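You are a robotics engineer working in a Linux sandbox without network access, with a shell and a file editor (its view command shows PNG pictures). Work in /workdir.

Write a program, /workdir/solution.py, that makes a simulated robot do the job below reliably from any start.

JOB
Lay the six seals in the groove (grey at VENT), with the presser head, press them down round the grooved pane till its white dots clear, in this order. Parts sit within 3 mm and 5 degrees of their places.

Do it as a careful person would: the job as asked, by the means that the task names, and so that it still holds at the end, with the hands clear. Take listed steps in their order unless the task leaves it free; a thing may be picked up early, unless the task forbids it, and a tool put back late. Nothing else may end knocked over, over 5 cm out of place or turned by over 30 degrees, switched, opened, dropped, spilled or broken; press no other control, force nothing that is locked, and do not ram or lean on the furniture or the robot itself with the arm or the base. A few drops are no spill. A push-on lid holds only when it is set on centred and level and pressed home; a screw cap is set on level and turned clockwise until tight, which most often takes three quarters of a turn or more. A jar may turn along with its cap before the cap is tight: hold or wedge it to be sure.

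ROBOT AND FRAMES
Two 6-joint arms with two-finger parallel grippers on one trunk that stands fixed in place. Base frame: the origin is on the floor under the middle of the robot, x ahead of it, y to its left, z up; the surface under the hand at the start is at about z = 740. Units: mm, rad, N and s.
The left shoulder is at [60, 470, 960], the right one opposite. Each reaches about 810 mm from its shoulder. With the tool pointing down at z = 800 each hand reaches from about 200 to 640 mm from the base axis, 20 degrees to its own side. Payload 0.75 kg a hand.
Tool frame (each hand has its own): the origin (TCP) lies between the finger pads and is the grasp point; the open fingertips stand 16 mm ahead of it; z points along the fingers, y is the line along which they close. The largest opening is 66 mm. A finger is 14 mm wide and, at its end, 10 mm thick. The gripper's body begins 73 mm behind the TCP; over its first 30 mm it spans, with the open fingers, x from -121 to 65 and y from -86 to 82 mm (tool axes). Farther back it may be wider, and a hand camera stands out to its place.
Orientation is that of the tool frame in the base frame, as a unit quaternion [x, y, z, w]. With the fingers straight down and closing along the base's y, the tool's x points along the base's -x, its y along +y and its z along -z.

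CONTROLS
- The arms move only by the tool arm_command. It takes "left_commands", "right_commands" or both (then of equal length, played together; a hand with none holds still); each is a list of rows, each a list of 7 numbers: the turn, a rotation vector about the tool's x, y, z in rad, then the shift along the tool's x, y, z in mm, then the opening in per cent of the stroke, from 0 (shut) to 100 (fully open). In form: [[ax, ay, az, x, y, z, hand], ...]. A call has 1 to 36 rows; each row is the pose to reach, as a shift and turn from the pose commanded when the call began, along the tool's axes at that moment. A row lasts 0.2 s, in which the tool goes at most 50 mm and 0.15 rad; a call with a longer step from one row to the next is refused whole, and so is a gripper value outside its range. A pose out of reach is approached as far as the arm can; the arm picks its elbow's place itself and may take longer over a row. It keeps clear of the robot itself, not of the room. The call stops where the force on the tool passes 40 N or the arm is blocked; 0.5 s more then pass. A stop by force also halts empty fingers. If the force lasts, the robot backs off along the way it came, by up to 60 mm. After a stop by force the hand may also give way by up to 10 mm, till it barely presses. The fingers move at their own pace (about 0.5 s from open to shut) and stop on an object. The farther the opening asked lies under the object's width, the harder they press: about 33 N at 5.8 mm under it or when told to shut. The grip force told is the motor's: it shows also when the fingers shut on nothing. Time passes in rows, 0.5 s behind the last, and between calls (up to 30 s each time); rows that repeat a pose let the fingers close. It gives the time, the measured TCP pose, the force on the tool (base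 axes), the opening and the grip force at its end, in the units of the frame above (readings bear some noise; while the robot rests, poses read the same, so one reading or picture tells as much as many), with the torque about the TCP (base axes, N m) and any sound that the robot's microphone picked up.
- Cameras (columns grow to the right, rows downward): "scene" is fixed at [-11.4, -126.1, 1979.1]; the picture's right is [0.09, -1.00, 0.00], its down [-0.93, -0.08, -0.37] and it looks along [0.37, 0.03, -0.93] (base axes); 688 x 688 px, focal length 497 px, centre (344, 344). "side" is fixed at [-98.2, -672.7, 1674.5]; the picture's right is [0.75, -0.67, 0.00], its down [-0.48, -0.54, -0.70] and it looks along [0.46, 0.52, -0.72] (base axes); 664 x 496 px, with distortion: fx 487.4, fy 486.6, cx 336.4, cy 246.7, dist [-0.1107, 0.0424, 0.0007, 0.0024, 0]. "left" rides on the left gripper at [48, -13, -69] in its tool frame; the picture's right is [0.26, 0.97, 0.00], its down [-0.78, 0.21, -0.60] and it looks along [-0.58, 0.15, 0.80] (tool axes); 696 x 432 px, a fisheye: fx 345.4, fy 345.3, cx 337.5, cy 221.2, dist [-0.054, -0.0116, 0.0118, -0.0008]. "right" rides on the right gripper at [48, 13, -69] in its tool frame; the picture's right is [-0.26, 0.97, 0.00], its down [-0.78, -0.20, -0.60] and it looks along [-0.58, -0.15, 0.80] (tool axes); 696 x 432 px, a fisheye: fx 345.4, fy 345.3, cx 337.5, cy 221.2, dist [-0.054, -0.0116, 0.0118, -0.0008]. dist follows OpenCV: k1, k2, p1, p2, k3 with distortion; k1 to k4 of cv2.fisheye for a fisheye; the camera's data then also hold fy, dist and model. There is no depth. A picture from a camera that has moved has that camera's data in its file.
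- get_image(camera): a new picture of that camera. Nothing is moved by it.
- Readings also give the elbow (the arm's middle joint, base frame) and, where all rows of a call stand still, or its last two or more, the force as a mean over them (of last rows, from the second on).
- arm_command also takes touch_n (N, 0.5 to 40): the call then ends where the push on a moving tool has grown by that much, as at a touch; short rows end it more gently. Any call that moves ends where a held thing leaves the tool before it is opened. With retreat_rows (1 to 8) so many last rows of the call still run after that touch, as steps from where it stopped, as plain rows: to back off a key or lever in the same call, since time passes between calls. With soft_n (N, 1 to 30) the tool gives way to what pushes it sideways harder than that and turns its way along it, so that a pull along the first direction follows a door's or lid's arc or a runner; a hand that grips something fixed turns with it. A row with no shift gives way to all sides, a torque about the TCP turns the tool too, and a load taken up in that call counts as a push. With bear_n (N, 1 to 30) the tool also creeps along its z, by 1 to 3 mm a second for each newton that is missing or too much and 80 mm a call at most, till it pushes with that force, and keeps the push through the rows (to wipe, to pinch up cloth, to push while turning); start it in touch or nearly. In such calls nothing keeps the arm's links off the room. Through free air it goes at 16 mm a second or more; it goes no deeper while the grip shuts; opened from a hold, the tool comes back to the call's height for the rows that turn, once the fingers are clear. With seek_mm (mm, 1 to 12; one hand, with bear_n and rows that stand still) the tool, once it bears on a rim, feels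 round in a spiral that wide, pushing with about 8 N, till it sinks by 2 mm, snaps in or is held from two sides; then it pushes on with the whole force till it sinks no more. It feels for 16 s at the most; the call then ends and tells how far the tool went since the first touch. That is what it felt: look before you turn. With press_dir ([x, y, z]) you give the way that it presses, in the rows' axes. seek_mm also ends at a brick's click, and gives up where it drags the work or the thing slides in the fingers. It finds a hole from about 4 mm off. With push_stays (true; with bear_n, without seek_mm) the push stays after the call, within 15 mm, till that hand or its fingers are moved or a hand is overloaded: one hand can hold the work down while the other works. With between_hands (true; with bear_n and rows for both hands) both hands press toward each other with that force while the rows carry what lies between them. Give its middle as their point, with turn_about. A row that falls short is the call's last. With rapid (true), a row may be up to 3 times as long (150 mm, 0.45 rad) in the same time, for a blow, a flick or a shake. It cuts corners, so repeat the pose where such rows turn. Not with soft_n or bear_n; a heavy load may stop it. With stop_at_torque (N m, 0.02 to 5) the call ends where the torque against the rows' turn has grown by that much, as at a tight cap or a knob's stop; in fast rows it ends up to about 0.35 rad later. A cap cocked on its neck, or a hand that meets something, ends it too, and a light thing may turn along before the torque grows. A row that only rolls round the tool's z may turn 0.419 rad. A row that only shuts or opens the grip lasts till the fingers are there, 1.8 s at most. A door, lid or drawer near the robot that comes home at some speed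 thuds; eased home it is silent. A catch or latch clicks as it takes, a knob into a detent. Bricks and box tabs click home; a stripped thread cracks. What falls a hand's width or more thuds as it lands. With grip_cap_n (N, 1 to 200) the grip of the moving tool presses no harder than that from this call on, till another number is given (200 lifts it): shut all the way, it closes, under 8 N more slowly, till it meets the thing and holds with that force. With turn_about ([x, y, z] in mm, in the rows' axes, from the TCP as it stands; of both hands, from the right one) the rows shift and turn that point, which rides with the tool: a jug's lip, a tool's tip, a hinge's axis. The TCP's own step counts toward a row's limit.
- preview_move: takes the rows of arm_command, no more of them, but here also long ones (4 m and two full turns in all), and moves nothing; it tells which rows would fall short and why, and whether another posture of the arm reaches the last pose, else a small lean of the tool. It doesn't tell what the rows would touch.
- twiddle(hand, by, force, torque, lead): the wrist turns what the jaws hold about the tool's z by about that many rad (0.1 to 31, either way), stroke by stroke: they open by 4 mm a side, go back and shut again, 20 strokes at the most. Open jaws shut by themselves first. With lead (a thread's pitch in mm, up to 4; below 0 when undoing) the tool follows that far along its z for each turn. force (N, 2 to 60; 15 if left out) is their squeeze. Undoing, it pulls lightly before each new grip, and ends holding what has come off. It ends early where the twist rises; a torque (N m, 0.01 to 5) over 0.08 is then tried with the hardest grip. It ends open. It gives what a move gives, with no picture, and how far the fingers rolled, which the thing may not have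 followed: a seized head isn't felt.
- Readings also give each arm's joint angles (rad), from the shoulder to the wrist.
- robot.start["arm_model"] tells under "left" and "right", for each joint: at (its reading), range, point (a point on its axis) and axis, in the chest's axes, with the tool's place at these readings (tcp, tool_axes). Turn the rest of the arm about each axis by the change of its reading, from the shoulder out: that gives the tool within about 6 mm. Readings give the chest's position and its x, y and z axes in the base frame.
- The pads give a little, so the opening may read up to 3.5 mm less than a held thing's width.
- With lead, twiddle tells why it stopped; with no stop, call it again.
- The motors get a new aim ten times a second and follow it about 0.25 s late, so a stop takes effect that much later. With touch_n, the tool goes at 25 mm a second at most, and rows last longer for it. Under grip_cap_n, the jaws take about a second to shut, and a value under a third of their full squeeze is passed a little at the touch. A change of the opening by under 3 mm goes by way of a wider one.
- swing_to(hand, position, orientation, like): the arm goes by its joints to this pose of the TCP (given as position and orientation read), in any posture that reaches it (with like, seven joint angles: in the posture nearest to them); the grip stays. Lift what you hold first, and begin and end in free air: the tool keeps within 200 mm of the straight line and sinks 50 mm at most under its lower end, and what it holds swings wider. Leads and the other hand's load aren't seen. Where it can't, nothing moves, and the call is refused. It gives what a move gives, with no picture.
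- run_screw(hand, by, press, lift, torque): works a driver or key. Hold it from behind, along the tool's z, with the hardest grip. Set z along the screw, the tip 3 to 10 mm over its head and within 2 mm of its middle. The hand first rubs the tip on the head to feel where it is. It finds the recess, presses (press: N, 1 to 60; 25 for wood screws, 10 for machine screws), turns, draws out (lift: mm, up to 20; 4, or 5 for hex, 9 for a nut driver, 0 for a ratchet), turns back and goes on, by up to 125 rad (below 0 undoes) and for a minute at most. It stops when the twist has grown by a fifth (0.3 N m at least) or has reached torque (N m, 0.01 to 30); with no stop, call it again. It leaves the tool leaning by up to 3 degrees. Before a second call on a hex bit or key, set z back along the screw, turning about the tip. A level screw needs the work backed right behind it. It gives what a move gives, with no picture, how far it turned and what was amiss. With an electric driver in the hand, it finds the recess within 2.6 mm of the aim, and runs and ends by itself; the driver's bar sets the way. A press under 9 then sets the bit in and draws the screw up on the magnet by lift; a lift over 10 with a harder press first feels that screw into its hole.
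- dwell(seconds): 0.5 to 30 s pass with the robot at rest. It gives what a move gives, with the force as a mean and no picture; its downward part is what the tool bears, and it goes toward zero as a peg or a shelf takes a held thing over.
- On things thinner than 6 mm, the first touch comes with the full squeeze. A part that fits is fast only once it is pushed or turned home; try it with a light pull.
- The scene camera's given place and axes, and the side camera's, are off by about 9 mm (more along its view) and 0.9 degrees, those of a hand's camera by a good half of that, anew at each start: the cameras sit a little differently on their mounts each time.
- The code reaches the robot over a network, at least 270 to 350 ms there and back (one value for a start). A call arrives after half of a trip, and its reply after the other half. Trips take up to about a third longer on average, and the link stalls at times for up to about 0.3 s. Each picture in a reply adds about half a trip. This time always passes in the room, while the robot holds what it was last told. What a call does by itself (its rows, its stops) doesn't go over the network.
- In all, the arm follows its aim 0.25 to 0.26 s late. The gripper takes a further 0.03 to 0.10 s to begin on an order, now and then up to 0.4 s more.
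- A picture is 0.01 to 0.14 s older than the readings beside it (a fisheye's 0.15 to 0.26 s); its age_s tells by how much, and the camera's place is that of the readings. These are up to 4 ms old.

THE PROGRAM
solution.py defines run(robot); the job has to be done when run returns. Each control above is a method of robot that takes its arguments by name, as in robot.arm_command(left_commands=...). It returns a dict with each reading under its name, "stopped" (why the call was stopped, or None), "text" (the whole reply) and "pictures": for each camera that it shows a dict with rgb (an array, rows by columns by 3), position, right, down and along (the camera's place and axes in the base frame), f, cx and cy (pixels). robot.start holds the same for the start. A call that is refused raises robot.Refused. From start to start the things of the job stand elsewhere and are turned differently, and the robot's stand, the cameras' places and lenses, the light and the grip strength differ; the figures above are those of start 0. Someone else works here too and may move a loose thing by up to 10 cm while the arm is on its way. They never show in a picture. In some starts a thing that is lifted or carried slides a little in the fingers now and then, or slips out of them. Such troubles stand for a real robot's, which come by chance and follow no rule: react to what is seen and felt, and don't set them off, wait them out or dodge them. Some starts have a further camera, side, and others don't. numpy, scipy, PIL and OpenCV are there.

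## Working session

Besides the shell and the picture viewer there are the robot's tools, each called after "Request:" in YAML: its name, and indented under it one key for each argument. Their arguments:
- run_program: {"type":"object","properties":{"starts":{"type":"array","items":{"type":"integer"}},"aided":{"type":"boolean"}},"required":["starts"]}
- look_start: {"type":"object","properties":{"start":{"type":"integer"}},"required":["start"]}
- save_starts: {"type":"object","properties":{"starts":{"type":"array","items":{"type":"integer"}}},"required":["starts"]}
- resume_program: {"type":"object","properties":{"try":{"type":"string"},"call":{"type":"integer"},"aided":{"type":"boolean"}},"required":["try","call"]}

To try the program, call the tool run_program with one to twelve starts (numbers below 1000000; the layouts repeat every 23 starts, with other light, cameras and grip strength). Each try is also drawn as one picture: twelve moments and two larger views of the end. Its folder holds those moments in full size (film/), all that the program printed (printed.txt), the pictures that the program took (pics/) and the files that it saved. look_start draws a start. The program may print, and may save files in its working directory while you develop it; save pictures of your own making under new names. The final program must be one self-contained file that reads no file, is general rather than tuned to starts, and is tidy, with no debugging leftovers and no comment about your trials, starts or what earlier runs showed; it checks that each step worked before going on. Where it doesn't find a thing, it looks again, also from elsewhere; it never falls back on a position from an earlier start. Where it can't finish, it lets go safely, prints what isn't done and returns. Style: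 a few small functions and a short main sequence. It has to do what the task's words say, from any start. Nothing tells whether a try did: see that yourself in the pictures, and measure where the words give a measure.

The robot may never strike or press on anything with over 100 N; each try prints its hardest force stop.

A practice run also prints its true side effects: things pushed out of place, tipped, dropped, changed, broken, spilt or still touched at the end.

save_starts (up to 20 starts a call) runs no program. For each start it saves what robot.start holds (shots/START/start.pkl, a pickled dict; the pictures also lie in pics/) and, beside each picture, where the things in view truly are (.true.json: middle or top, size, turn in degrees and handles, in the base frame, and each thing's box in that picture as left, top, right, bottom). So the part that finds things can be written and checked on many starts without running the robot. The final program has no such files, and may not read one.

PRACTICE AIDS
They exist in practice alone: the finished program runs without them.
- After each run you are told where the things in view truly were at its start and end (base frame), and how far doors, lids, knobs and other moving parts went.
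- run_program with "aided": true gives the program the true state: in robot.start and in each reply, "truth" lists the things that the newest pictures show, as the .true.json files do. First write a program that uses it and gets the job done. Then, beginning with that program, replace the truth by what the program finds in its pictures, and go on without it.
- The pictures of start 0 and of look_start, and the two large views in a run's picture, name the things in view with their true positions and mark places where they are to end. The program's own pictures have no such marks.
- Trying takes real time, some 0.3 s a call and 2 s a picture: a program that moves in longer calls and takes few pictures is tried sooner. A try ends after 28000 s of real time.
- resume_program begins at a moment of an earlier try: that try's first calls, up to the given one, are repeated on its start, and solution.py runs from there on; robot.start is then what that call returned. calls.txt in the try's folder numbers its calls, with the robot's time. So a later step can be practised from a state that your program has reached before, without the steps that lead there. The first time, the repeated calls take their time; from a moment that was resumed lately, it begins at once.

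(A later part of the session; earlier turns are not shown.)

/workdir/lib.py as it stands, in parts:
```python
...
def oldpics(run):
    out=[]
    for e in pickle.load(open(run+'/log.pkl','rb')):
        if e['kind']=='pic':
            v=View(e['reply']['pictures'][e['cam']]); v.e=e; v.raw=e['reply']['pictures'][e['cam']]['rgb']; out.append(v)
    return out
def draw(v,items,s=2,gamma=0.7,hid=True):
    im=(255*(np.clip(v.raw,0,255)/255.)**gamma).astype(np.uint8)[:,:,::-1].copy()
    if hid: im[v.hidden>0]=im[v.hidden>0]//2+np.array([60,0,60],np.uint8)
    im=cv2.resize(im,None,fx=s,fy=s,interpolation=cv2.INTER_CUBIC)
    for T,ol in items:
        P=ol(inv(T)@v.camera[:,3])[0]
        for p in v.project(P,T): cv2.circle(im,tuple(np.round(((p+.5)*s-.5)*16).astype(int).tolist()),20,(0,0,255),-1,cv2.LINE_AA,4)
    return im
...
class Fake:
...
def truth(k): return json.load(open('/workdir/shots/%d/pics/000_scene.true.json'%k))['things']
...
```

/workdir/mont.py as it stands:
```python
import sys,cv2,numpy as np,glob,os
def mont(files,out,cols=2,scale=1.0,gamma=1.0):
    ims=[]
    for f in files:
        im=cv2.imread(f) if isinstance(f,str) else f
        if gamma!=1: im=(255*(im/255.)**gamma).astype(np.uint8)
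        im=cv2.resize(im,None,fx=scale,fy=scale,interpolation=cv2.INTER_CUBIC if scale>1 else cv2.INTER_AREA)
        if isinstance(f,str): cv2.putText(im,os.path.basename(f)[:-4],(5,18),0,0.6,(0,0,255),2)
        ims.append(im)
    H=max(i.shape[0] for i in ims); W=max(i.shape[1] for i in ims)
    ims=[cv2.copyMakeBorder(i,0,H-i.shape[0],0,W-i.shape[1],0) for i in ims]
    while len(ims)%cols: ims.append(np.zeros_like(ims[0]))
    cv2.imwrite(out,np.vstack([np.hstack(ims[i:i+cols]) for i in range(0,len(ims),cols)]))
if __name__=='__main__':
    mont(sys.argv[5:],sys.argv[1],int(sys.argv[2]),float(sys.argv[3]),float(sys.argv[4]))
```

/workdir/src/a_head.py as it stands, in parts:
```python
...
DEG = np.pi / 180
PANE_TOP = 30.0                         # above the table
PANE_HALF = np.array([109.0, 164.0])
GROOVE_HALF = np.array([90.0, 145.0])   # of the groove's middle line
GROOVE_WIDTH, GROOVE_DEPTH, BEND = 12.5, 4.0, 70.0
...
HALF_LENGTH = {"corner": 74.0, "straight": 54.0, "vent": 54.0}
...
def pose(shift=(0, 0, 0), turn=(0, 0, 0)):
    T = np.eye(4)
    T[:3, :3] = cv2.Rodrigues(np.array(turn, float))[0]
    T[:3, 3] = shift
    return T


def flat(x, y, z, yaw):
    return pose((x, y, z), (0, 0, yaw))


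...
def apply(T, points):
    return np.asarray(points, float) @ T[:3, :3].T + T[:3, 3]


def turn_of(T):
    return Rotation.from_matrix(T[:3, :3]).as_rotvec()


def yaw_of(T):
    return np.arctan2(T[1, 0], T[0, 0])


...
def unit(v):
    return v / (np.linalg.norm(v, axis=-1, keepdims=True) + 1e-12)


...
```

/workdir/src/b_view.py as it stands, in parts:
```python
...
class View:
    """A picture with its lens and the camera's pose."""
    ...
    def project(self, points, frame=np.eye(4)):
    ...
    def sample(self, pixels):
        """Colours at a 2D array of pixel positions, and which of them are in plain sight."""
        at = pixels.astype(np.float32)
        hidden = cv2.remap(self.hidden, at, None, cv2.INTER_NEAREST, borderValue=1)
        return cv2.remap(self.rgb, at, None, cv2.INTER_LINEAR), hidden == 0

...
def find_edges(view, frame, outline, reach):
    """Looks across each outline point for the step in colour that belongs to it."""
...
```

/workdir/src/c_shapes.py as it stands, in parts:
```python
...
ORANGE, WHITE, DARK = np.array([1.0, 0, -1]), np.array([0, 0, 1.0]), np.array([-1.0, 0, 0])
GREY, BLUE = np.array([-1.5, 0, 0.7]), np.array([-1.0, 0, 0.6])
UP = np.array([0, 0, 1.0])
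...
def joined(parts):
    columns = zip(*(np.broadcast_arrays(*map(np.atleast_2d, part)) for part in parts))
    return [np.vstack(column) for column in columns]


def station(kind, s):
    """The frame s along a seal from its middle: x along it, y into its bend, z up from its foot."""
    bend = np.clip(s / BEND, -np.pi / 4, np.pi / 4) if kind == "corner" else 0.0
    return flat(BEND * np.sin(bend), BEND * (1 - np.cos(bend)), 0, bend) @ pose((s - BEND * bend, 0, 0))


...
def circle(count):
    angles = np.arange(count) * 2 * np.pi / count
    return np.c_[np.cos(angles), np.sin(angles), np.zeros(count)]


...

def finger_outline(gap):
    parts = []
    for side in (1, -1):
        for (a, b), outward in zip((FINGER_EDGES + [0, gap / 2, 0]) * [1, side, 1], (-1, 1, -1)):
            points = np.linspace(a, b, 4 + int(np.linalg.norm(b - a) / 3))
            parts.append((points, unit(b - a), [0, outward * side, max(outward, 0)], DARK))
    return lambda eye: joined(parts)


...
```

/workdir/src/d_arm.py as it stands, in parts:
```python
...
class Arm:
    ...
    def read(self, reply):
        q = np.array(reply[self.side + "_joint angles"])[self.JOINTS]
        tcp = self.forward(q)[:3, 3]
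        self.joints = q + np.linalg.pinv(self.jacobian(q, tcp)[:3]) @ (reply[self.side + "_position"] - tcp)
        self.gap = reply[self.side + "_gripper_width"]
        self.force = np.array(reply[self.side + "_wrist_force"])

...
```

View /workdir/v/a.png

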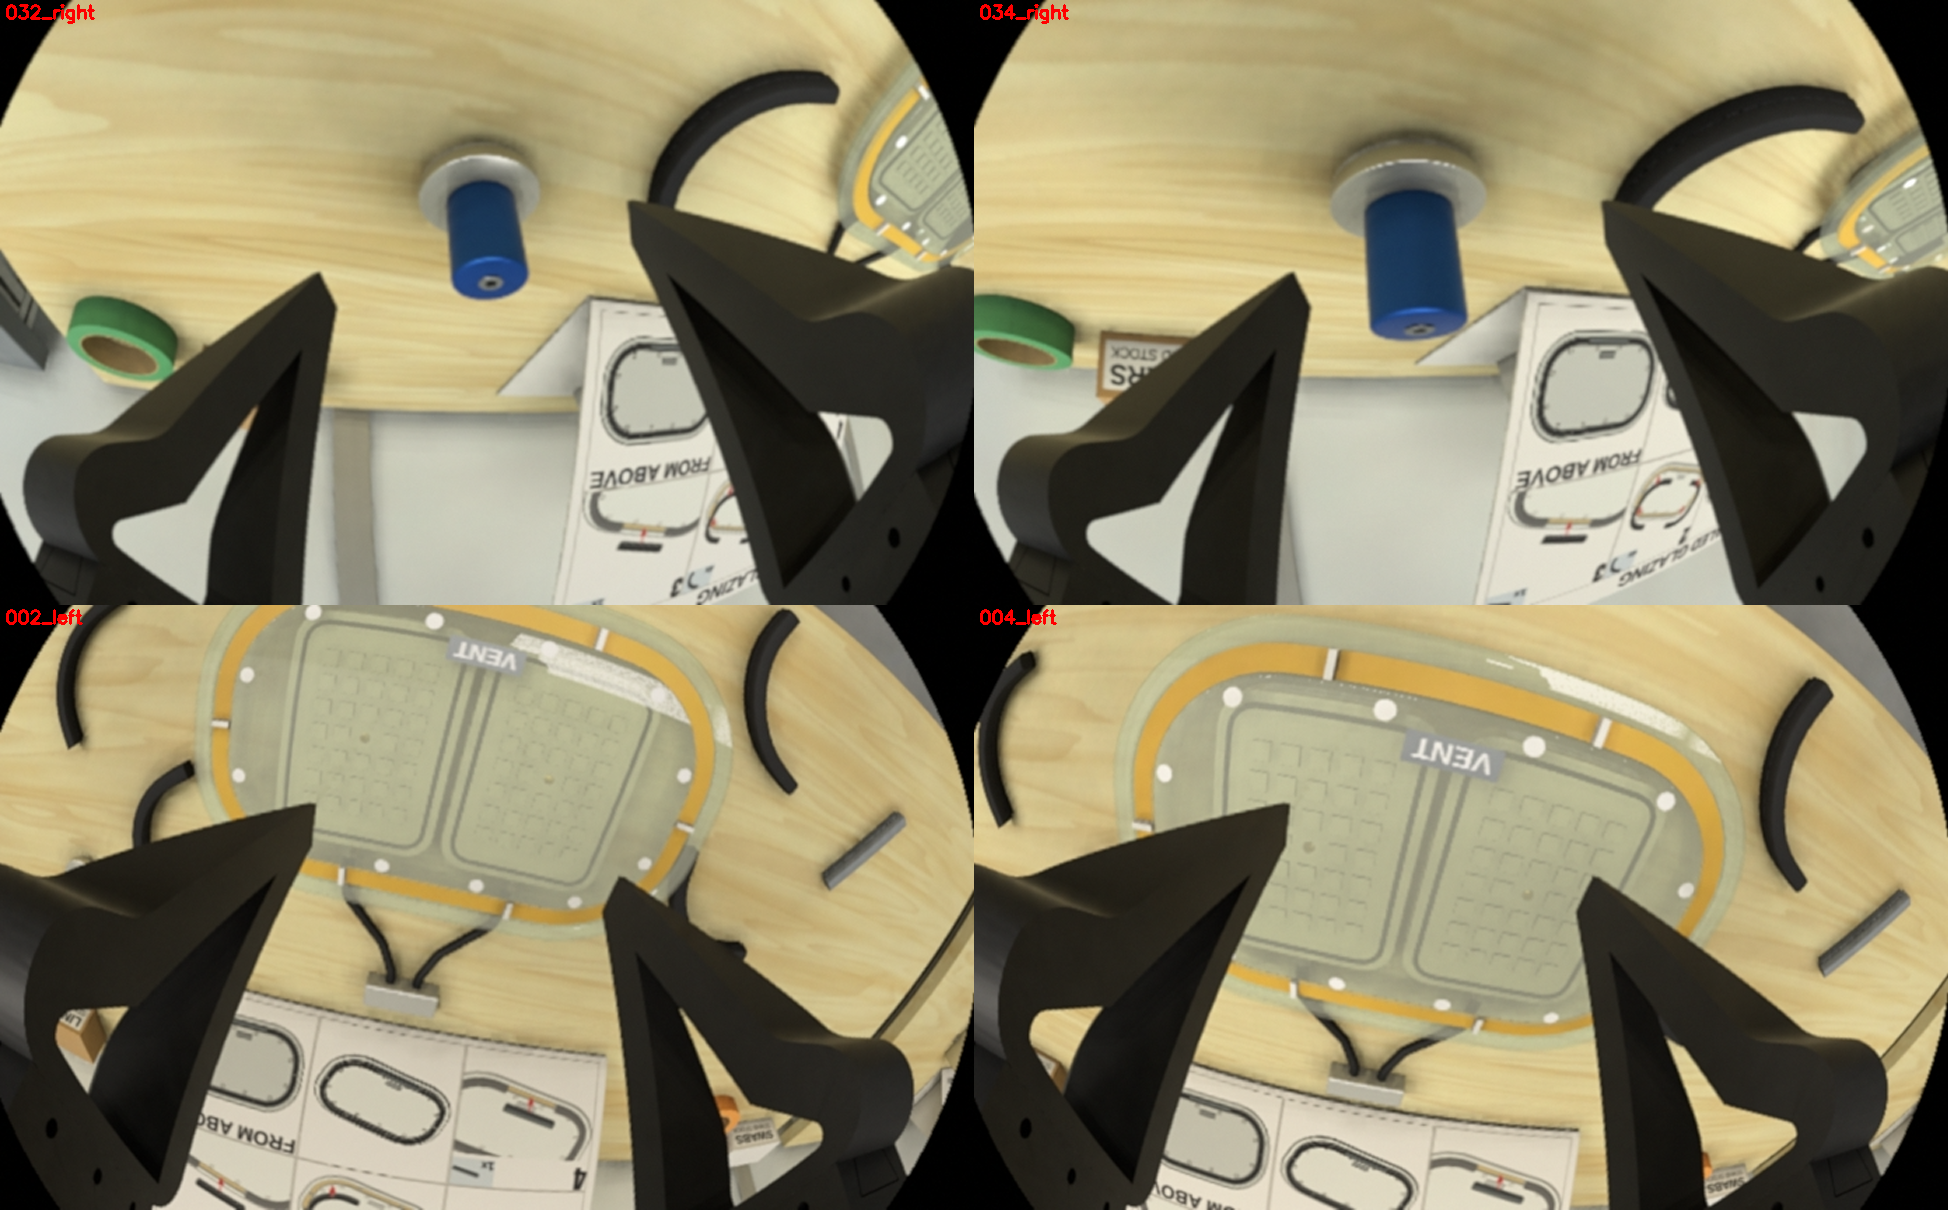

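View /workdir/v/b.png

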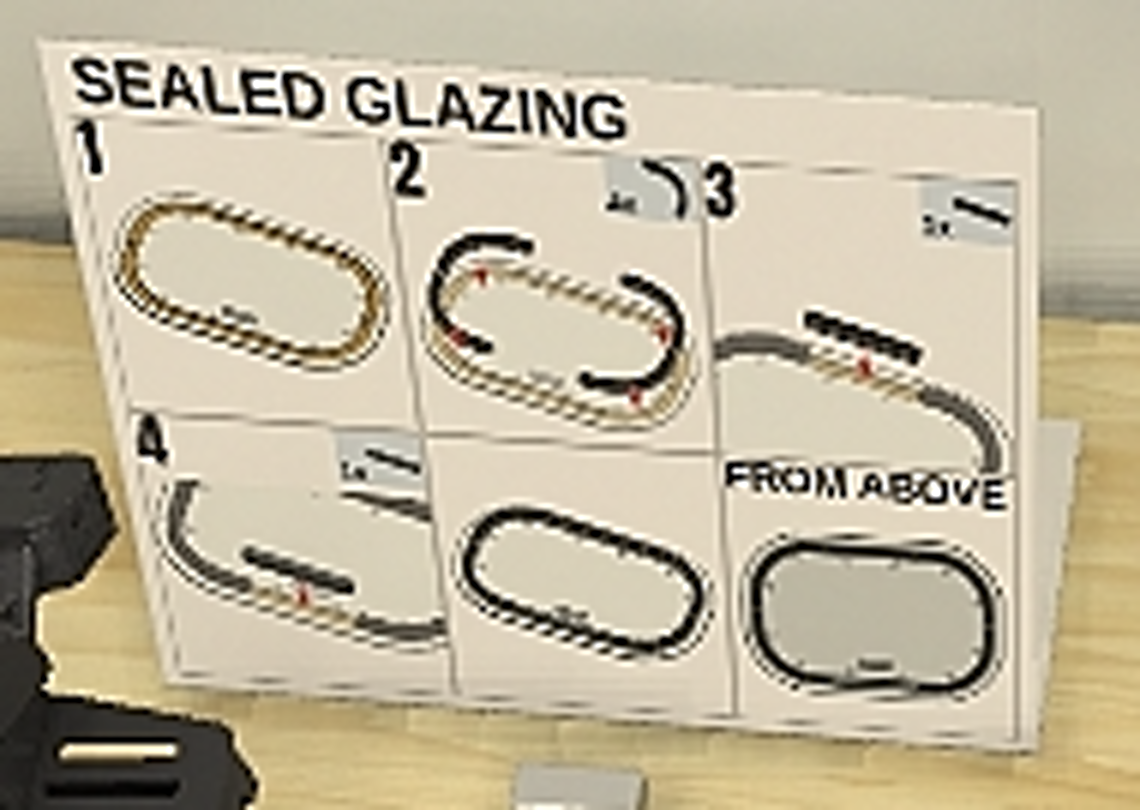

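```bash
cd /workdir; export OMP_NUM_THREADS=1 OPENBLAS_NUM_THREADS=1; cat > p1.py <<'E'
from lib import *
V=oldpics('runs/004_start1')
ims=[]
for v,(x,y) in zip(V[11:13],((345,155),(312,165))):
    ims.append(cv2.resize(v.raw[y-85:y+85,x-80:x+80,::-1],None,fx=6,fy=6,interpolation=cv2.INTER_CUBIC))
    print(v.camera[:3,3])
mont(ims,'v/a.png',2)
print([t for t in truth(1) if 'presser' in t['name']])
E
python p1.py
```

```text
[ 469.8 -128.4  908.8]
[ 486.8 -122.6  849.1]
[{'name': 'presser head', 'centre': [616.0, -58.0, 769.0], 'size': [56.0, 56.0, 58.0], 'yaw': -143.0, 'tilt': 0, 'foot_top_z': [740.0, 798.0], 'box': [301, 186, 330, 221]}]
```

View /workdir/v/a.png

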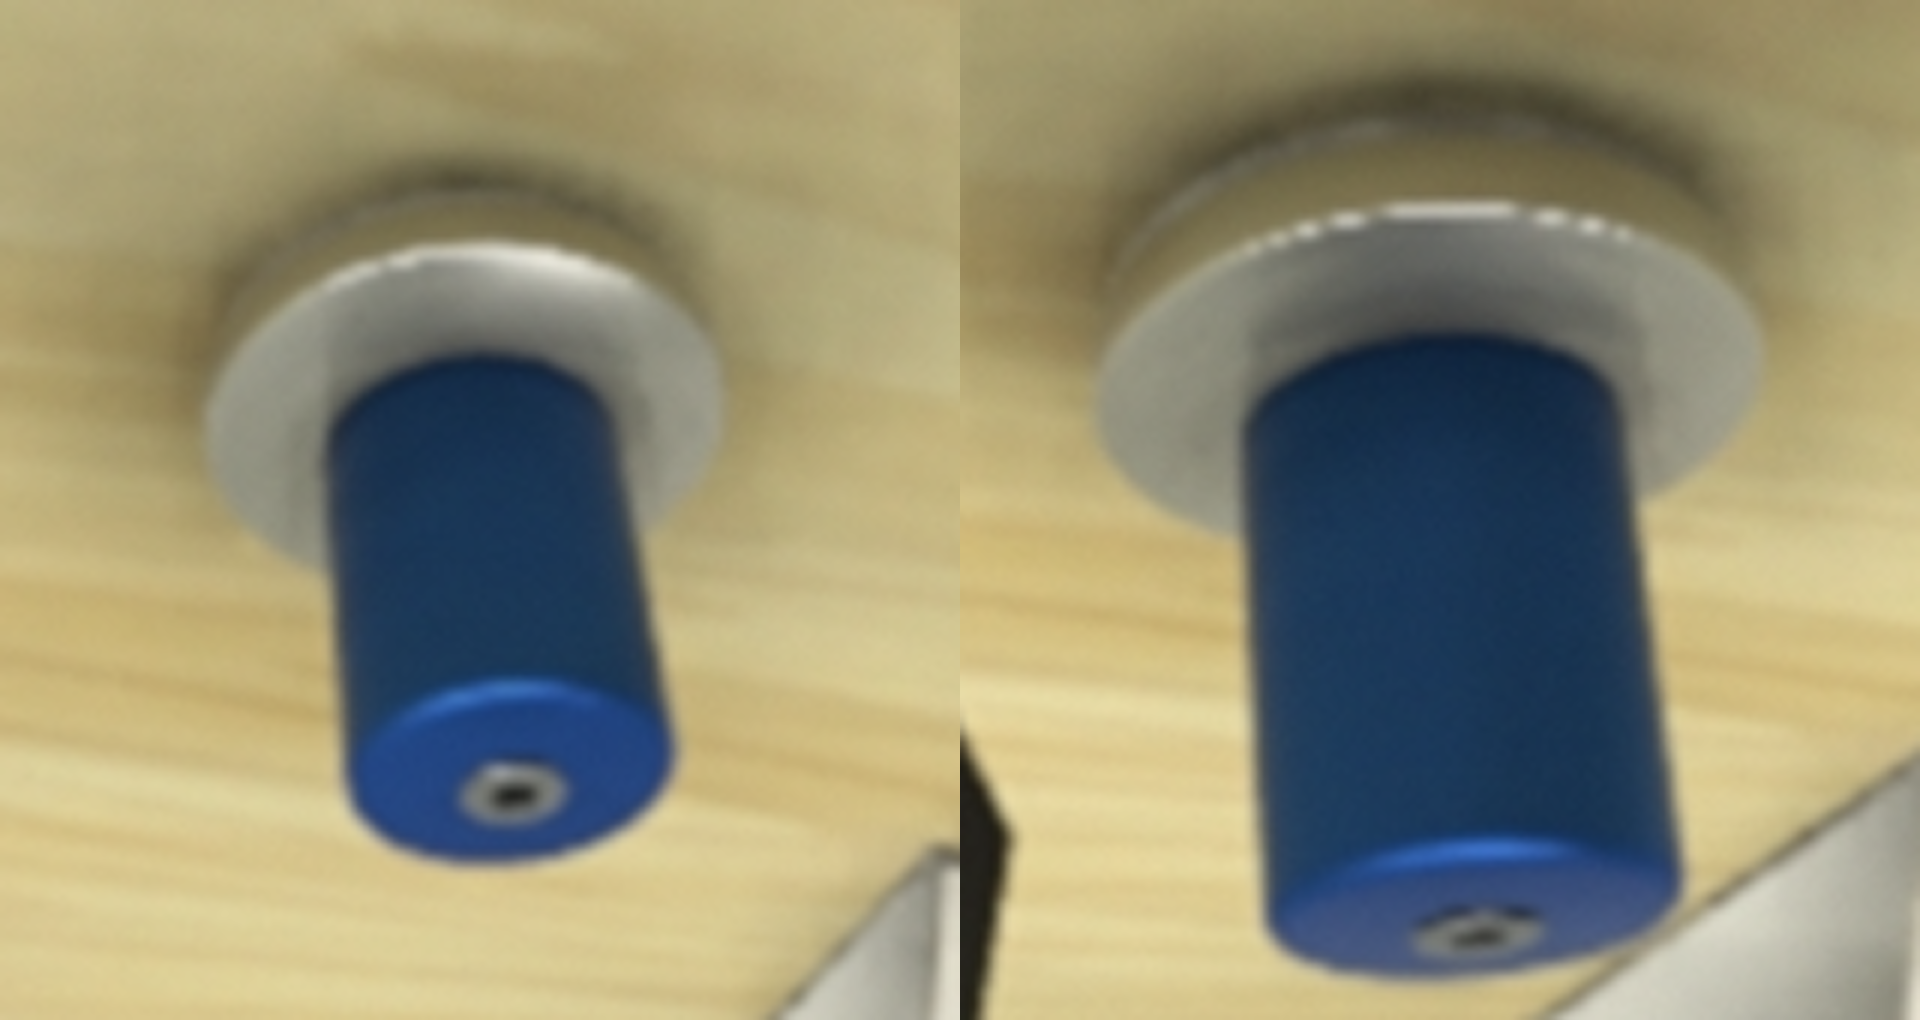

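```bash
cd /workdir; export OMP_NUM_THREADS=1 OPENBLAS_NUM_THREADS=1; python - <<'E'
s=open('src/c_shapes.py').read()
s=s.replace('''def finger_outline(gap):''','''def presser_outline(eye):
    """The blue knob's silhouette and the top rim of the disc."""
    ring, ahead = circle(40), unit(eye[:3] * [1, 1, 0])
    facing = ring @ ahead - KNOB_RADIUS / max(np.hypot(*eye[:2]), KNOB_RADIUS + 1)
    near, far, rim = ring[facing > 0.1], ring[facing < -0.1], ring[ring @ ahead > -0.3]
    parts = [(KNOB_RADIUS * near + DISC_TOP * UP, np.cross(UP, near), near, BLUE),
             ((KNOB_RADIUS - 0.5) * far + (KNOB_TOP - 0.5) * UP, np.cross(UP, far), far, BLUE),
             (DISC_RADIUS * rim + (DISC_TOP - 0.3) * UP, np.cross(UP, rim), rim, METAL)]
    for side in (1, -1):
        out = pose(turn=UP * side * np.arccos(facing[0] * 0 + KNOB_RADIUS / max(np.hypot(*eye[:2]), KNOB_RADIUS + 1)))[:3, :3] @ ahead
        parts.append((KNOB_RADIUS * out + np.linspace(DISC_TOP + 2, KNOB_TOP - 3, 14)[:, None] * UP, UP, out, BLUE))
    return joined(parts)


def finger_outline(gap):''')
s=s.replace('''GREY, BLUE = np.array([-1.5, 0, 0.7]), np.array([-1.0, 0, 0.6])''','''GREY, BLUE, METAL = np.array([-1.5, 0, 0.7]), np.array([-1.0, 0, 0.6]), np.array([-1.0, 0, 1.3])''')
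s=s.replace('''    facing = ring @ ahead - KNOB_RADIUS / max(np.hypot(*eye[:2]), KNOB_RADIUS + 1)
    near, far, rim = ring[facing > 0.1], ring[facing < -0.1], ring[ring @ ahead > -0.3]''','''    grazing = KNOB_RADIUS / max(np.hypot(*eye[:2]), KNOB_RADIUS + 1)
    facing = ring @ ahead
    near, far, rim = ring[facing > grazing + 0.1], ring[facing < grazing - 0.1], ring[facing > -0.3]''')
s=s.replace('''np.arccos(facing[0] * 0 + KNOB_RADIUS / max(np.hypot(*eye[:2]), KNOB_RADIUS + 1))''','np.arccos(grazing)')
open('src/c_shapes.py','w').write(s)
E
cat > p1.py <<'E'
import lib
from lib import *
V=oldpics('runs/004_start1')[11:13]
# initial guess by blue blob
def guess(v):
    b=(v.rgb[...,2]>1.4*v.rgb[...,0])&(v.rgb[...,2]>50)
    r,c=np.nonzero(b); uv=np.array([c.mean(),r.mean()])
    f=lambda x:v.project(np.array([[x[0],x[1],775.]]))[0]-uv
    x=least_squares(f,[616,-58]).x
    return flat(*x,740,0)
for kr in (14,14.5,15,15.5,16):
  for dt in (6,8,10,12):
    lib.KNOB_RADIUS=kr; lib.DISC_TOP=dt
    o=[]
    for v in V:
        T,sh,n=fit(v,guess(v),presser_outline,[20,20,20,.08,.08,1e-4],(8,6,4,2,1.5,1))
        ol=presser_outline(inv(T)@v.camera[:,3]); e,nn,f,_=find_edges(v,T,ol,1.5)
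        r=((v.project(ol[0],T)-e)*nn).sum(1)[f]
        o+= [round(sh,2),round(np.sqrt(np.mean(np.minimum(r**2,1))),2),T[:3,3].round(1),(turn_of(T)/DEG).round(1)]
    print(kr,dt,*o)
lib.KNOB_RADIUS=15; lib.DISC_TOP=10
ims=[]
for v in V:
    T,sh,n=fit(v,guess(v),presser_outline,[20,20,20,.08,.08,1e-4],(8,6,4,2,1.5,1))
    ims.append(draw(v,[(T,presser_outline)],4,hid=False)[280:1000,950:1650])
mont(ims,'v/a.png',2)
E
python p1.py
```

```text
14 6 0.49 0.78 [618.6 -57.  758.8] [ 10.4 -17.8   0. ] 0.25 0.7 [628.4 -63.6 754.5] [  8.6 -20.1   0. ]
14 8 0.47 0.79 [618.4 -57.  757.7] [  9.9 -16.7   0. ] 0.2 0.84 [627.  -62.9 754.8] [  9.9 -19.8  -0. ]
14 10 0.49 0.75 [617.4 -57.9 756.9] [  8.7 -14.9   0. ] 0.46 0.5 [625.8 -62.9 746.3] [ 1.1  1.2 -0. ]
14 12 0.5 0.72 [618.7 -56.2 746.9] [ 2.8 -0.9  0. ] 0.52 0.45 [622.7 -63.2 747.2] [2.9 0.9 0. ]
14.5 6 0.51 0.78 [621.5 -54.9 755.4] [ 10.4 -15.8   0. ] 0.19 0.86 [630.9 -59.7 752.7] [ 10.9 -18.7  -0. ]
14.5 8 0.54 0.77 [620.6 -55.5 754.6] [  9.4 -14.2   0. ] 0.33 0.68 [629.1 -59.  752.2] [ 11.2 -15.2   0. ]
14.5 10 0.57 0.76 [620.2 -55.9 753.3] [  8.4 -12.8   0. ] 0.44 0.57 [626.2 -62.9 746. ] [ 1.   1.1 -0. ]
14.5 12 0.63 0.74 [619.  -56.3 752.1] [ 7.4 -9.9  0. ] 0.51 0.67 [623.  -63.1 746.9] [3.  0.9 0. ]
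15 6 0.52 0.76 [624.8 -53.  751.2] [  9.8 -13.6  -0. ] 0.32 0.74 [632.7 -57.7 751.2] [ 11.  -15.2  -0. ]
15 8 0.6 0.75 [623.7 -53.8 750.2] [  8.5 -11.6  -0. ] 0.33 0.77 [630.6 -58.6 749.8] [ 8.4 -9.7  0. ]
15 10 0.7 0.72 [622.5 -54.3 749.2] [ 7.5 -9.4  0. ] 0.48 0.65 [626.4 -62.9 745.7] [1.3 1.3 0. ]
15 12 0.81 0.62 [620.2 -55.2 748.3] [ 6.1 -5.9  0. ] 0.58 0.66 [622.7 -63.1 746.8] [ 3.1  1.5 -0. ]
15.5 6 0.62 0.7 [627.2 -52.2 746.2] [  7.9 -10.2   0. ] 0.34 0.73 [634.8 -57.1 748.9] [  8.4 -10.2  -0. ]
15.5 8 0.68 0.66 [625.6 -52.7 745.5] [ 6.9 -7.7  0. ] 0.33 0.77 [629.3 -60.1 748.3] [ 6.5 -7.  -0. ]
15.5 10 0.76 0.56 [623.1 -53.6 745. ] [ 5.6 -4.2 -0. ] 0.53 0.68 [625.1 -62.7 745.8] [1.6 2.8 0. ]
15.5 12 0.82 0.38 [619.7 -55.1 745. ] [ 4.  -0.2  0. ] 0.8 0.42 [623.  -63.1 746.5] [ 2.7  1.2 -0. ]
16 6 0.66 0.62 [629.6 -50.9 742.3] [ 6.7 -7.5  0. ] 0.3 0.77 [634.8 -57.5 746.7] [ 7.2 -7.8 -0. ]
16 8 0.68 0.52 [626.9 -51.8 741.5] [ 5.2 -3.2 -0. ] 0.53 0.68 [628.7 -61.4 744.6] [0.6 2.9 0. ]
16 10 0.69 0.45 [623.2 -53.4 741.9] [3.6 0.9 0. ] 0.7 0.49 [626.4 -61.7 745.3] [ 2.3  1.9 -0. ]
16 12 0.76 0.5 [620.3 -54.9 743.5] [ 3.1  1.3 -0. ] 0.74 0.43 [625.7 -62.  745.6] [ 3.4 -0.7 -0. ]
```

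View /workdir/v/a.png

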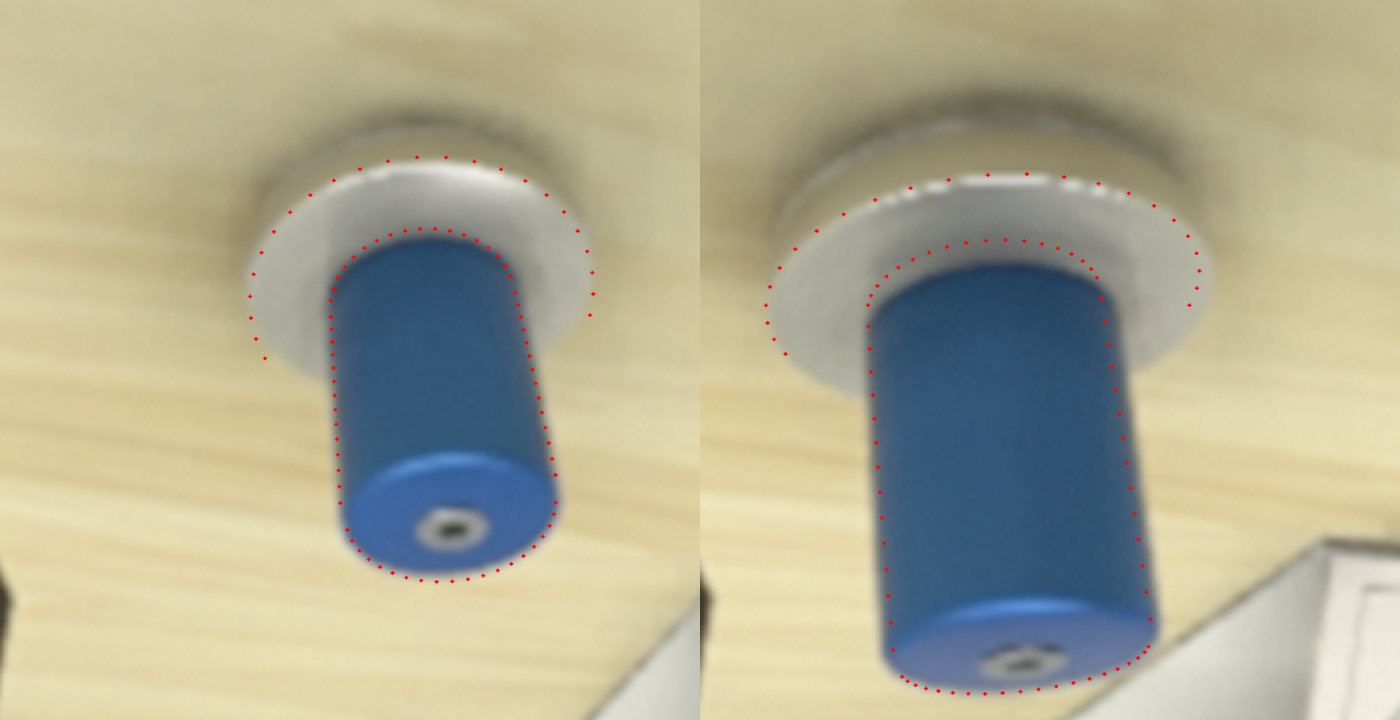

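```bash
cd /workdir; export OMP_NUM_THREADS=1 OPENBLAS_NUM_THREADS=1; 
sed -i 's/^DISC_RADIUS, DISC_TOP, KNOB_RADIUS, KNOB_TOP = .*/DISC_RADIUS, DISC_TOP, KNOB_RADIUS, KNOB_TOP = 28.0, 12.0, 15.7, 58.0/; s/^PANE_TOP = 30.0 .*/TABLE = 740.0\nPANE_TOP = TABLE + 30/' src/a_head.py
cat > src/e_search.py <<'E'
# ---------------------------------------------------------------- searching a picture

CELL = 3.0
GRID = np.stack(np.meshgrid(np.arange(60, 960, CELL), np.arange(-900, 900, CELL), indexing="ij"), -1)


def cells(points):
    index = np.round((np.asarray(points)[..., :2] - GRID[0, 0]) / CELL).astype(int)
    return np.clip(index[..., 0], 0, GRID.shape[0] - 1), np.clip(index[..., 1], 0, GRID.shape[1] - 1)


def from_above(view, z):
    """The picture as a map of the level z."""
    return view.sample(view.project(np.dstack([GRID, np.full(GRID.shape[:2], z)])))


def beyond_pane(pane, points):
    """How far points lie outside the pane's edge."""
    local = np.abs((points[..., :2] - pane[:2, 3]) @ pane[:2, :2]) - (GROOVE_HALF - BEND)
    return np.linalg.norm(np.maximum(local, 0), axis=-1) - (BEND + PANE_HALF[0] - GROOVE_HALF[0])


def ridges(shade, seen, full):
    """For twelve directions: how much darker a strip is than both its flanks, from 0 to 1."""
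    shade, maps = np.log(shade + 10), []
    for angle in np.arange(12) * np.pi / 12:
        flank = np.round(14 / CELL * np.array([-np.sin(angle), np.cos(angle)])).astype(int)
        flanks = np.minimum(*(np.roll(np.where(seen, shade, 9), side * flank, (0, 1)) for side in (1, -1)))
        maps.append(np.where(seen, np.clip((flanks - shade) / full, 0, 1), 0.3))
    return np.array(maps, np.float32)


def match(maps, frames, places, yaws):
    """Scores a line through frames, for every yaw and place, on ridge maps."""
    scores = []
    for yaw in yaws:
        turned = flat(0, 0, 0, yaw) @ frames
        direction = np.round(np.arctan2(turned[:, 1, 0], turned[:, 0, 0]) * 12 / np.pi).astype(int) % 12
        scores.append(maps[(direction, *cells(places[:, None] + turned[:, :2, 3]))].mean(1))
    return np.array(scores)


def spot_pane(view, guess=None):
    """Finds the groove's ring, anywhere or near a guess. Gives its pose and a score up to 1."""
    rgb, seen = from_above(view, PANE_TOP)
    maps = ridges(rgb[..., 2], seen, 0.3)
    if guess is None:
        places, yaws = GRID[60:200:3, ::3].reshape(-1, 2), np.arange(-90, 90, 6) * DEG
    else:
        places, yaws = GRID[np.linalg.norm(GRID - guess[:2, 3], axis=2) < 55], yaw_of(guess) + np.arange(-8, 9, 2) * DEG
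    scores = match(maps, GROOVE[::3], places, yaws)
    yaw, place = np.unravel_index(scores.argmax(), scores.shape)
    pane = flat(*places[place], PANE_TOP, yaws[yaw])
    return spot_pane(view, pane) if guess is None else (pane, scores.max())


def spot_seals(view, allowed, z=TABLE):
    """Finds seals that lie on the level z where allowed: a list of (score, kind, pose), the best first."""
    rgb, seen = from_above(view, z + 9)
    red = rgb[..., 0]
    bright = np.median(red[seen & allowed]) if (seen & allowed).any() else 255
    maps = ridges(np.minimum(red, bright), seen, 0.4) * allowed
    maps[:, cv2.blur(red, (15, 15)) < 0.35 * bright] = 0
    places, yaws = GRID[maps.max(0) > 0.5], np.arange(0, 360, 4) * DEG
    found = []
    while len(places) and len(found) < 8:
        tries = []
        for kind in ("corner", "straight"):
            half = HALF_LENGTH[kind]
            body = np.array([station(kind, s) for s in np.linspace(3 - half, half - 3, 15)])
            past = np.array([station(kind, s) for s in (-half - 7, half + 7)])
            scores = match(maps, body, places, yaws) - 0.15 * match(maps, past, places, yaws)
            yaw, place = np.unravel_index(scores.argmax(), scores.shape)
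            tries.append((scores.max(), kind, flat(*places[place], z, yaws[yaw])))
        score, kind, seal = max(tries, key=lambda entry: entry[0] + 0.08 * (entry[1] == "corner"))
        if score < 0.55:
            break
        line = (seal @ STATIONS[kind])[:, :2, 3]
        shade = np.median(red[cells(line)]) / bright
        found.append((score, "vent" if kind == "straight" and shade > 0.36 else kind, seal, shade))
        for point in line:
            i, j = cells(point)
            maps[:, i - 3:i + 4, j - 3:j + 4] = 0
        places = places[maps[(slice(None), *cells(places))].max(0) > 0.5]
    return found


def spot_presser(view, allowed):
    """Finds the blue knob. Gives the presser's pose and a score up to 1."""
    rgb, seen = from_above(view, TABLE + 38)
    blue = ((rgb[..., 2] > 1.25 * rgb[..., 0] + 10) & seen).astype(np.float32)
    score = (2 * cv2.GaussianBlur(blue, (0, 0), 3) - 2.5 * cv2.GaussianBlur(blue, (0, 0), 10)) * allowed
    best = np.unravel_index(score.argmax(), score.shape)
    return flat(*GRID[best], TABLE, 0), score[best]
E
cat > t_search.py <<'E'
from lib import *
def tpose(t):
    k=t['name'].split()[0]
    T=flat(*t['centre'][:2],740,t['yaw']*DEG)
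    return k,T
cam=sys.argv[1]
for k in range(23):
    r=Fake(k)
    if cam not in r.start['pictures']: continue
    v=View(r.start['pictures'][cam]); tr=truth(k)
    t0=time.time(); pane,sc=spot_pane(v); t1=time.time()
    tp=[t for t in tr if 'pane' in t['name']][0]
    off=pane[:2,3]-tp['centre'][:2]
    allowed=(beyond_pane(pane,GRID)>-25)&(np.linalg.norm(GRID-pane[:2,3],axis=2)<680)
    S=spot_seals(v,allowed); t2=time.time()
    P,ps=spot_presser(v,allowed)
    pr=[t for t in tr if 'presser' in t['name']]
    o=[]
    for s,kind,T,shade in S:
        c=apply(T,[0,16.5 if kind=='corner' else 0,0])[:2]-off
        t=min((t for t in tr if t['name'].endswith('seal')),key=lambda t:np.linalg.norm(c-t['centre'][:2]))
        d=np.linalg.norm(c-t['centre'][:2])
        o.append('%s%s %.2f/%.2f d%d y%d'%(kind[0],'' if t['name'].startswith(kind) and d<25 else '!!(%d,%d)'%tuple(c-pane[:2,3]),s,shade,d,(yaw_of(T)/DEG-t['yaw']+90)%180-90))
    print(k,'pane %.2f'%sc,off,round(yaw_of(pane)/DEG),'pr %.2f'%ps,(P[:2,3]-off-pr[0]['centre'][:2]) if pr else None,'t %.1f %.1f'%(t1-t0,t2-t1),'\n    ',' | '.join(o))
E
python t_search.py scene
```

```text
0 pane 1.00 [ 10. -20.] 0 pr 1.25 [ 0. -3.] t 1.3 10.3 
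     c 1.00/0.26 d5 y-2 | c 1.00/0.26 d2 y-1 | c 0.95/0.23 d2 y3 | s 1.00/0.25 d5 y-3 | v!!(293,41) 0.99/0.48 d320 y-54 | c 0.88/0.27 d14 y15 | v 0.96/0.49 d6 y2 | v!!(344,32) 0.94/0.40 d347 y-54
1 pane 0.64 [-11.  -8.] -2 pr 1.19 [-5.  0.] t 1.3 8.2 
     c 1.00/0.21 d2 y-3 | c 1.00/0.22 d4 y1 | c 0.99/0.25 d7 y-1 | c 0.98/0.24 d1 y-6 | s 1.00/0.22 d2 y2 | s!!(-343,107) 0.98/0.23 d265 y39 | c!!(338,-126) 0.81/0.62 d245 y-43 | c!!(348,-11) 0.81/0.58 d310 y-79
2 pane 0.68 [22. -2.] 2 pr 1.20 [3. 2.] t 0.9 10.1 
     c 1.00/0.27 d5 y-4 | c 1.00/0.25 d5 y1 | c 1.00/0.26 d0 y-1 | c 0.99/0.19 d2 y2 | s 1.00/0.23 d5 y7 | s!!(-220,-514) 1.00/0.30 d275 y-25 | v 0.93/0.53 d12 y0 | v!!(128,35) 0.90/0.41 d192 y7
3 pane 0.65 [-2. 24.] 0 pr 1.23 [-1.  4.] t 1.3 7.4 
     c 1.00/0.25 d1 y-6 | c 1.00/0.25 d5 y0 | c 1.00/0.23 d0 y-2 | c 0.93/0.25 d12 y13 | s 1.00/0.24 d4 y-1 | v!!(149,9) 0.91/0.38 d190 y2 | v!!(344,-42) 0.88/0.49 d269 y-74 | v!!(344,-174) 0.88/0.56 d219 y-62
4 pane 0.56 [-11.  14.] -2 pr 1.18 [-5.  2.] t 0.8 7.3 
     c 1.00/0.23 d3 y0 | c 1.00/0.26 d5 y-1 | c 1.00/0.25 d4 y2 | c 0.99/0.21 d3 y-1 | s 1.00/0.24 d4 y-3 | s!!(-208,202) 0.98/0.24 d131 y-77 | v!!(350,-20) 0.88/0.41 d335 y-58 | v!!(299,-2) 0.87/0.49 d313 y-21
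5 pane 0.71 [-20.  -3.] 0 pr 1.07 [-9. 10.] t 1.0 7.0 
     c 1.00/0.23 d2 y5 | c 0.99/0.24 d5 y-2 | c 0.97/0.26 d7 y-2 | s!!(11,225) 1.00/0.20 d68 y34 | c!!(-104,333) 0.88/0.24 d131 y54 | v!!(368,-123) 0.87/0.50 d285 y-74 | s!!(-190,-552) 0.86/0.32 d200 y-32 | v!!(365,0) 0.86/0.59 d333 y-28
6 pane 0.57 [ 1. -2.] 0 pr 1.20 [ 2. 10.] t 0.8 6.0 
     c 1.00/0.28 d3 y-3 | c 1.00/0.25 d6 y-2 | c 0.99/0.23 d12 y-2 | s 1.00/0.23 d9 y1 | v 0.93/0.53 d3 y2 | v!!(149,38) 0.88/0.43 d191 y-22 | v!!(347,-139) 0.87/0.53 d304 y-62 | v!!(344,-13) 0.87/0.49 d333 y5
7 pane 0.66 [-5. 12.] 0 pr 1.20 [-3.  3.] t 0.8 6.6 
     c 1.00/0.25 d1 y1 | c 1.00/0.24 d1 y-2 | c 1.00/0.24 d1 y-3 | s 1.00/0.25 d3 y-2 | s!!(-319,141) 0.93/0.27 d300 y39 | v!!(152,21) 0.90/0.42 d213 y-27 | s!!(-142,-42) 0.89/0.17 d134 y-13 | c 0.80/0.24 d17 y-21
8 pane 0.61 [-14.  19.] 0 pr 1.12 [0. 4.] t 0.8 7.2 
     c 1.00/0.27 d3 y-6 | c 1.00/0.25 d0 y-2 | c 0.99/0.27 d3 y-3 | s 0.98/0.19 d5 y-1 | v 0.97/0.56 d8 y-1 | v!!(353,-22) 0.90/0.47 d368 y74 | v!!(308,-7) 0.88/0.55 d352 y74 | s!!(158,-55) 0.88/0.32 d245 y30
9 pane 0.58 [ 28. -17.] 0 pr 1.15 [-3.  0.] t 0.8 6.8 
     c 1.00/0.25 d7 y-1 | c 1.00/0.27 d6 y3 | c 1.00/0.25 d11 y2 | c 0.99/0.23 d5 y-7 | s 1.00/0.25 d4 y-5 | s!!(-277,242) 0.89/0.25 d150 y68 | v!!(326,-133) 0.87/0.44 d254 y-9 | v 0.87/0.52 d2 y-1
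10 pane 0.59 [-11.   0.] -6 pr 1.18 [7. 6.] t 1.1 9.4 
     c 1.00/0.27 d6 y1 | c 1.00/0.28 d4 y-1 | c 0.99/0.24 d8 y-4 | c 0.95/0.26 d13 y-6 | s 1.00/0.25 d8 y0 | s!!(161,39) 0.89/0.30 d212 y35 | c!!(318,-4) 0.81/0.60 d268 y-26 | v!!(296,-144) 0.87/0.50 d183 y-22
11 pane 0.55 [ 6. -7.] 2 pr 1.18 [0. 1.] t 0.9 9.3 
     c 1.00/0.29 d6 y0 | c 1.00/0.29 d8 y2 | c 1.00/0.25 d3 y4 | c 1.00/0.25 d4 y-2 | s 0.99/0.28 d1 y5 | s!!(-243,52) 0.98/0.27 d254 y64 | c!!(-337,124) 0.87/0.28 d298 y40 | s!!(-204,-62) 0.93/0.24 d218 y74
12 pane 0.70 [16. 15.] 2 pr 1.08 [ 4. -4.] t 1.4 6.9 
     c 1.00/0.24 d2 y0 | c 1.00/0.24 d5 y-3 | c 1.00/0.22 d3 y-3 | s 1.00/0.24 d5 y-2 | v 0.97/0.49 d8 y1 | s!!(134,-48) 0.95/0.35 d190 y45 | s!!(-298,-432) 0.93/0.25 d233 y78 | s!!(-295,-312) 0.99/0.24 d219 y82
13 pane 0.65 [-15.  13.] -2 pr 1.15 [-8.  4.] t 1.0 9.6 
     c 1.00/0.27 d9 y-2 | c 1.00/0.27 d7 y-3 | c 1.00/0.26 d5 y0 | c 0.99/0.24 d2 y-5 | s 1.00/0.24 d5 y-8 | s!!(-114,137) 1.00/0.12 d179 y78 | v 0.95/0.49 d10 y-1 | v!!(354,-163) 0.87/0.55 d313 y-41
14 pane 0.58 [-11.  -7.] 0 pr 1.22 [-6.  0.] t 1.1 10.2 
     c 1.00/0.26 d4 y-3 | c 1.00/0.25 d8 y5 | c 1.00/0.34 d10 y-2 | s 1.00/0.24 d9 y-5 | s!!(-154,178) 1.00/0.17 d155 y-52 | v 1.00/0.59 d5 y0 | c!!(-34,192) 0.83/0.33 d41 y45 | v!!(296,-146) 0.87/0.58 d236 y-71
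15 pane 0.70 [ -7. -13.] 0 pr 1.18 [ 4. -1.] t 0.8 8.8 
     c 1.00/0.25 d1 y-2 | c 0.99/0.24 d7 y-1 | s 1.00/0.24 d9 y-3 | c 0.87/0.23 d9 y8 | c!!(432,-148) 0.84/0.60 d299 y-28 | v!!(517,310) 0.89/0.50 d381 y6 | v 0.88/0.59 d8 y-1 | v!!(301,16) 0.87/0.41 d263 y-20
16 pane 0.69 [-2.  6.] 2 pr 1.18 [2. 6.] t 0.8 10.1 
     c 1.00/0.26 d5 y-3 | c 1.00/0.24 d3 y-2 | c 0.97/0.26 d6 y-4 | s 1.00/0.23 d4 y2 | c 0.86/0.23 d2 y-1 | s!!(-274,165) 0.90/0.27 d205 y79 | s!!(149,-36) 0.88/0.35 d205 y23 | v!!(149,33) 0.88/0.37 d193 y-39
17 pane 0.63 [ 7. 15.] -2 pr 1.26 [-5. -1.] t 0.9 6.7 
     c 1.00/0.23 d4 y-4 | c 1.00/0.24 d5 y-3 | c 0.99/0.22 d3 y0 | c 0.99/0.22 d4 y3 | s 1.00/0.23 d3 y-2 | s!!(140,18) 0.90/0.34 d231 y13 | s!!(-343,189) 0.89/0.24 d297 y-17 | v!!(320,-177) 0.84/0.45 d219 y-68
18 pane 0.75 [-18.  10.] 0 pr 1.23 [-2.  9.] t 0.9 7.5 
     c 1.00/0.23 d2 y-1 | c 1.00/0.26 d3 y-5 | c 1.00/0.26 d6 y1 | c 0.99/0.26 d6 y0 | s!!(-78,134) 1.00/0.11 d130 y1 | s 0.96/0.25 d5 y0 | v 0.88/0.65 d7 y-2 | v!!(354,-166) 0.87/0.38 d256 y-81
19 pane 0.63 [-14. -24.] 0 pr 1.26 [-5. -1.] t 0.9 6.4 
     c 1.00/0.24 d7 y-4 | c 1.00/0.26 d8 y-4 | c 1.00/0.25 d2 y0 | s 1.00/0.24 d5 y-1 | s!!(-52,210) 0.93/0.29 d20 y20 | s!!(-310,276) 0.90/0.26 d237 y-28 | c!!(12,-400) 0.80/0.22 d132 y-13 | v!!(347,-132) 0.87/0.41 d198 y-84
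20 pane 0.66 [  2. -28.] -2 pr 1.19 [3. 0.] t 0.8 7.7 
     c 1.00/0.30 d3 y6 | c 1.00/0.30 d6 y-6 | c 0.98/0.23 d1 y4 | c 0.98/0.15 d4 y0 | v!!(31,-626) 1.00/0.48 d285 y22 | v 0.94/0.50 d9 y0 | v!!(514,-323) 0.94/0.59 d470 y-52 | v!!(505,325) 0.93/0.49 d325 y-22
21 pane 0.58 [-17.  -1.] 0 pr 1.19 [-1.  9.] t 0.8 6.4 
     c 1.00/0.27 d2 y-1 | c 1.00/0.28 d0 y-1 | c 0.99/0.22 d4 y0 | c 0.93/0.24 d5 y-1 | s 1.00/0.22 d5 y-2 | v!!(167,37) 0.89/0.48 d185 y-5 | v!!(356,-161) 0.87/0.36 d308 y-16 | v!!(293,-131) 0.84/0.49 d257 y-16
22 pane 0.65 [-5. -6.] 0 pr 1.19 [-7.  6.] t 0.7 5.8 
     c 1.00/0.24 d3 y-3 | c 1.00/0.26 d2 y-1 | c 1.00/0.27 d1 y-3 | c 1.00/0.27 d3 y-4 | s 1.00/0.27 d5 y-4 | s!!(-289,234) 0.90/0.27 d196 y-55 | s!!(-115,45) 0.88/0.25 d186 y-56 | v!!(149,39) 0.88/0.42 d190 y-55
```

```bash
cd /workdir; export OMP_NUM_THREADS=1 OPENBLAS_NUM_THREADS=1; cat > p2.py <<'E'
from lib import *
ims=[]
for k in (0,4,11,14,18,20):
    v=View(Fake(k).start['pictures']['scene'])
    rgb,seen=from_above(v,749)
    ims.append(np.clip(rgb,0,255).astype(np.uint8)[::-1,::-1,::-1][:, :480].copy())
mont(ims,'v/a.png',2,2)
E
python p2.py
```

```text
(no output)
```

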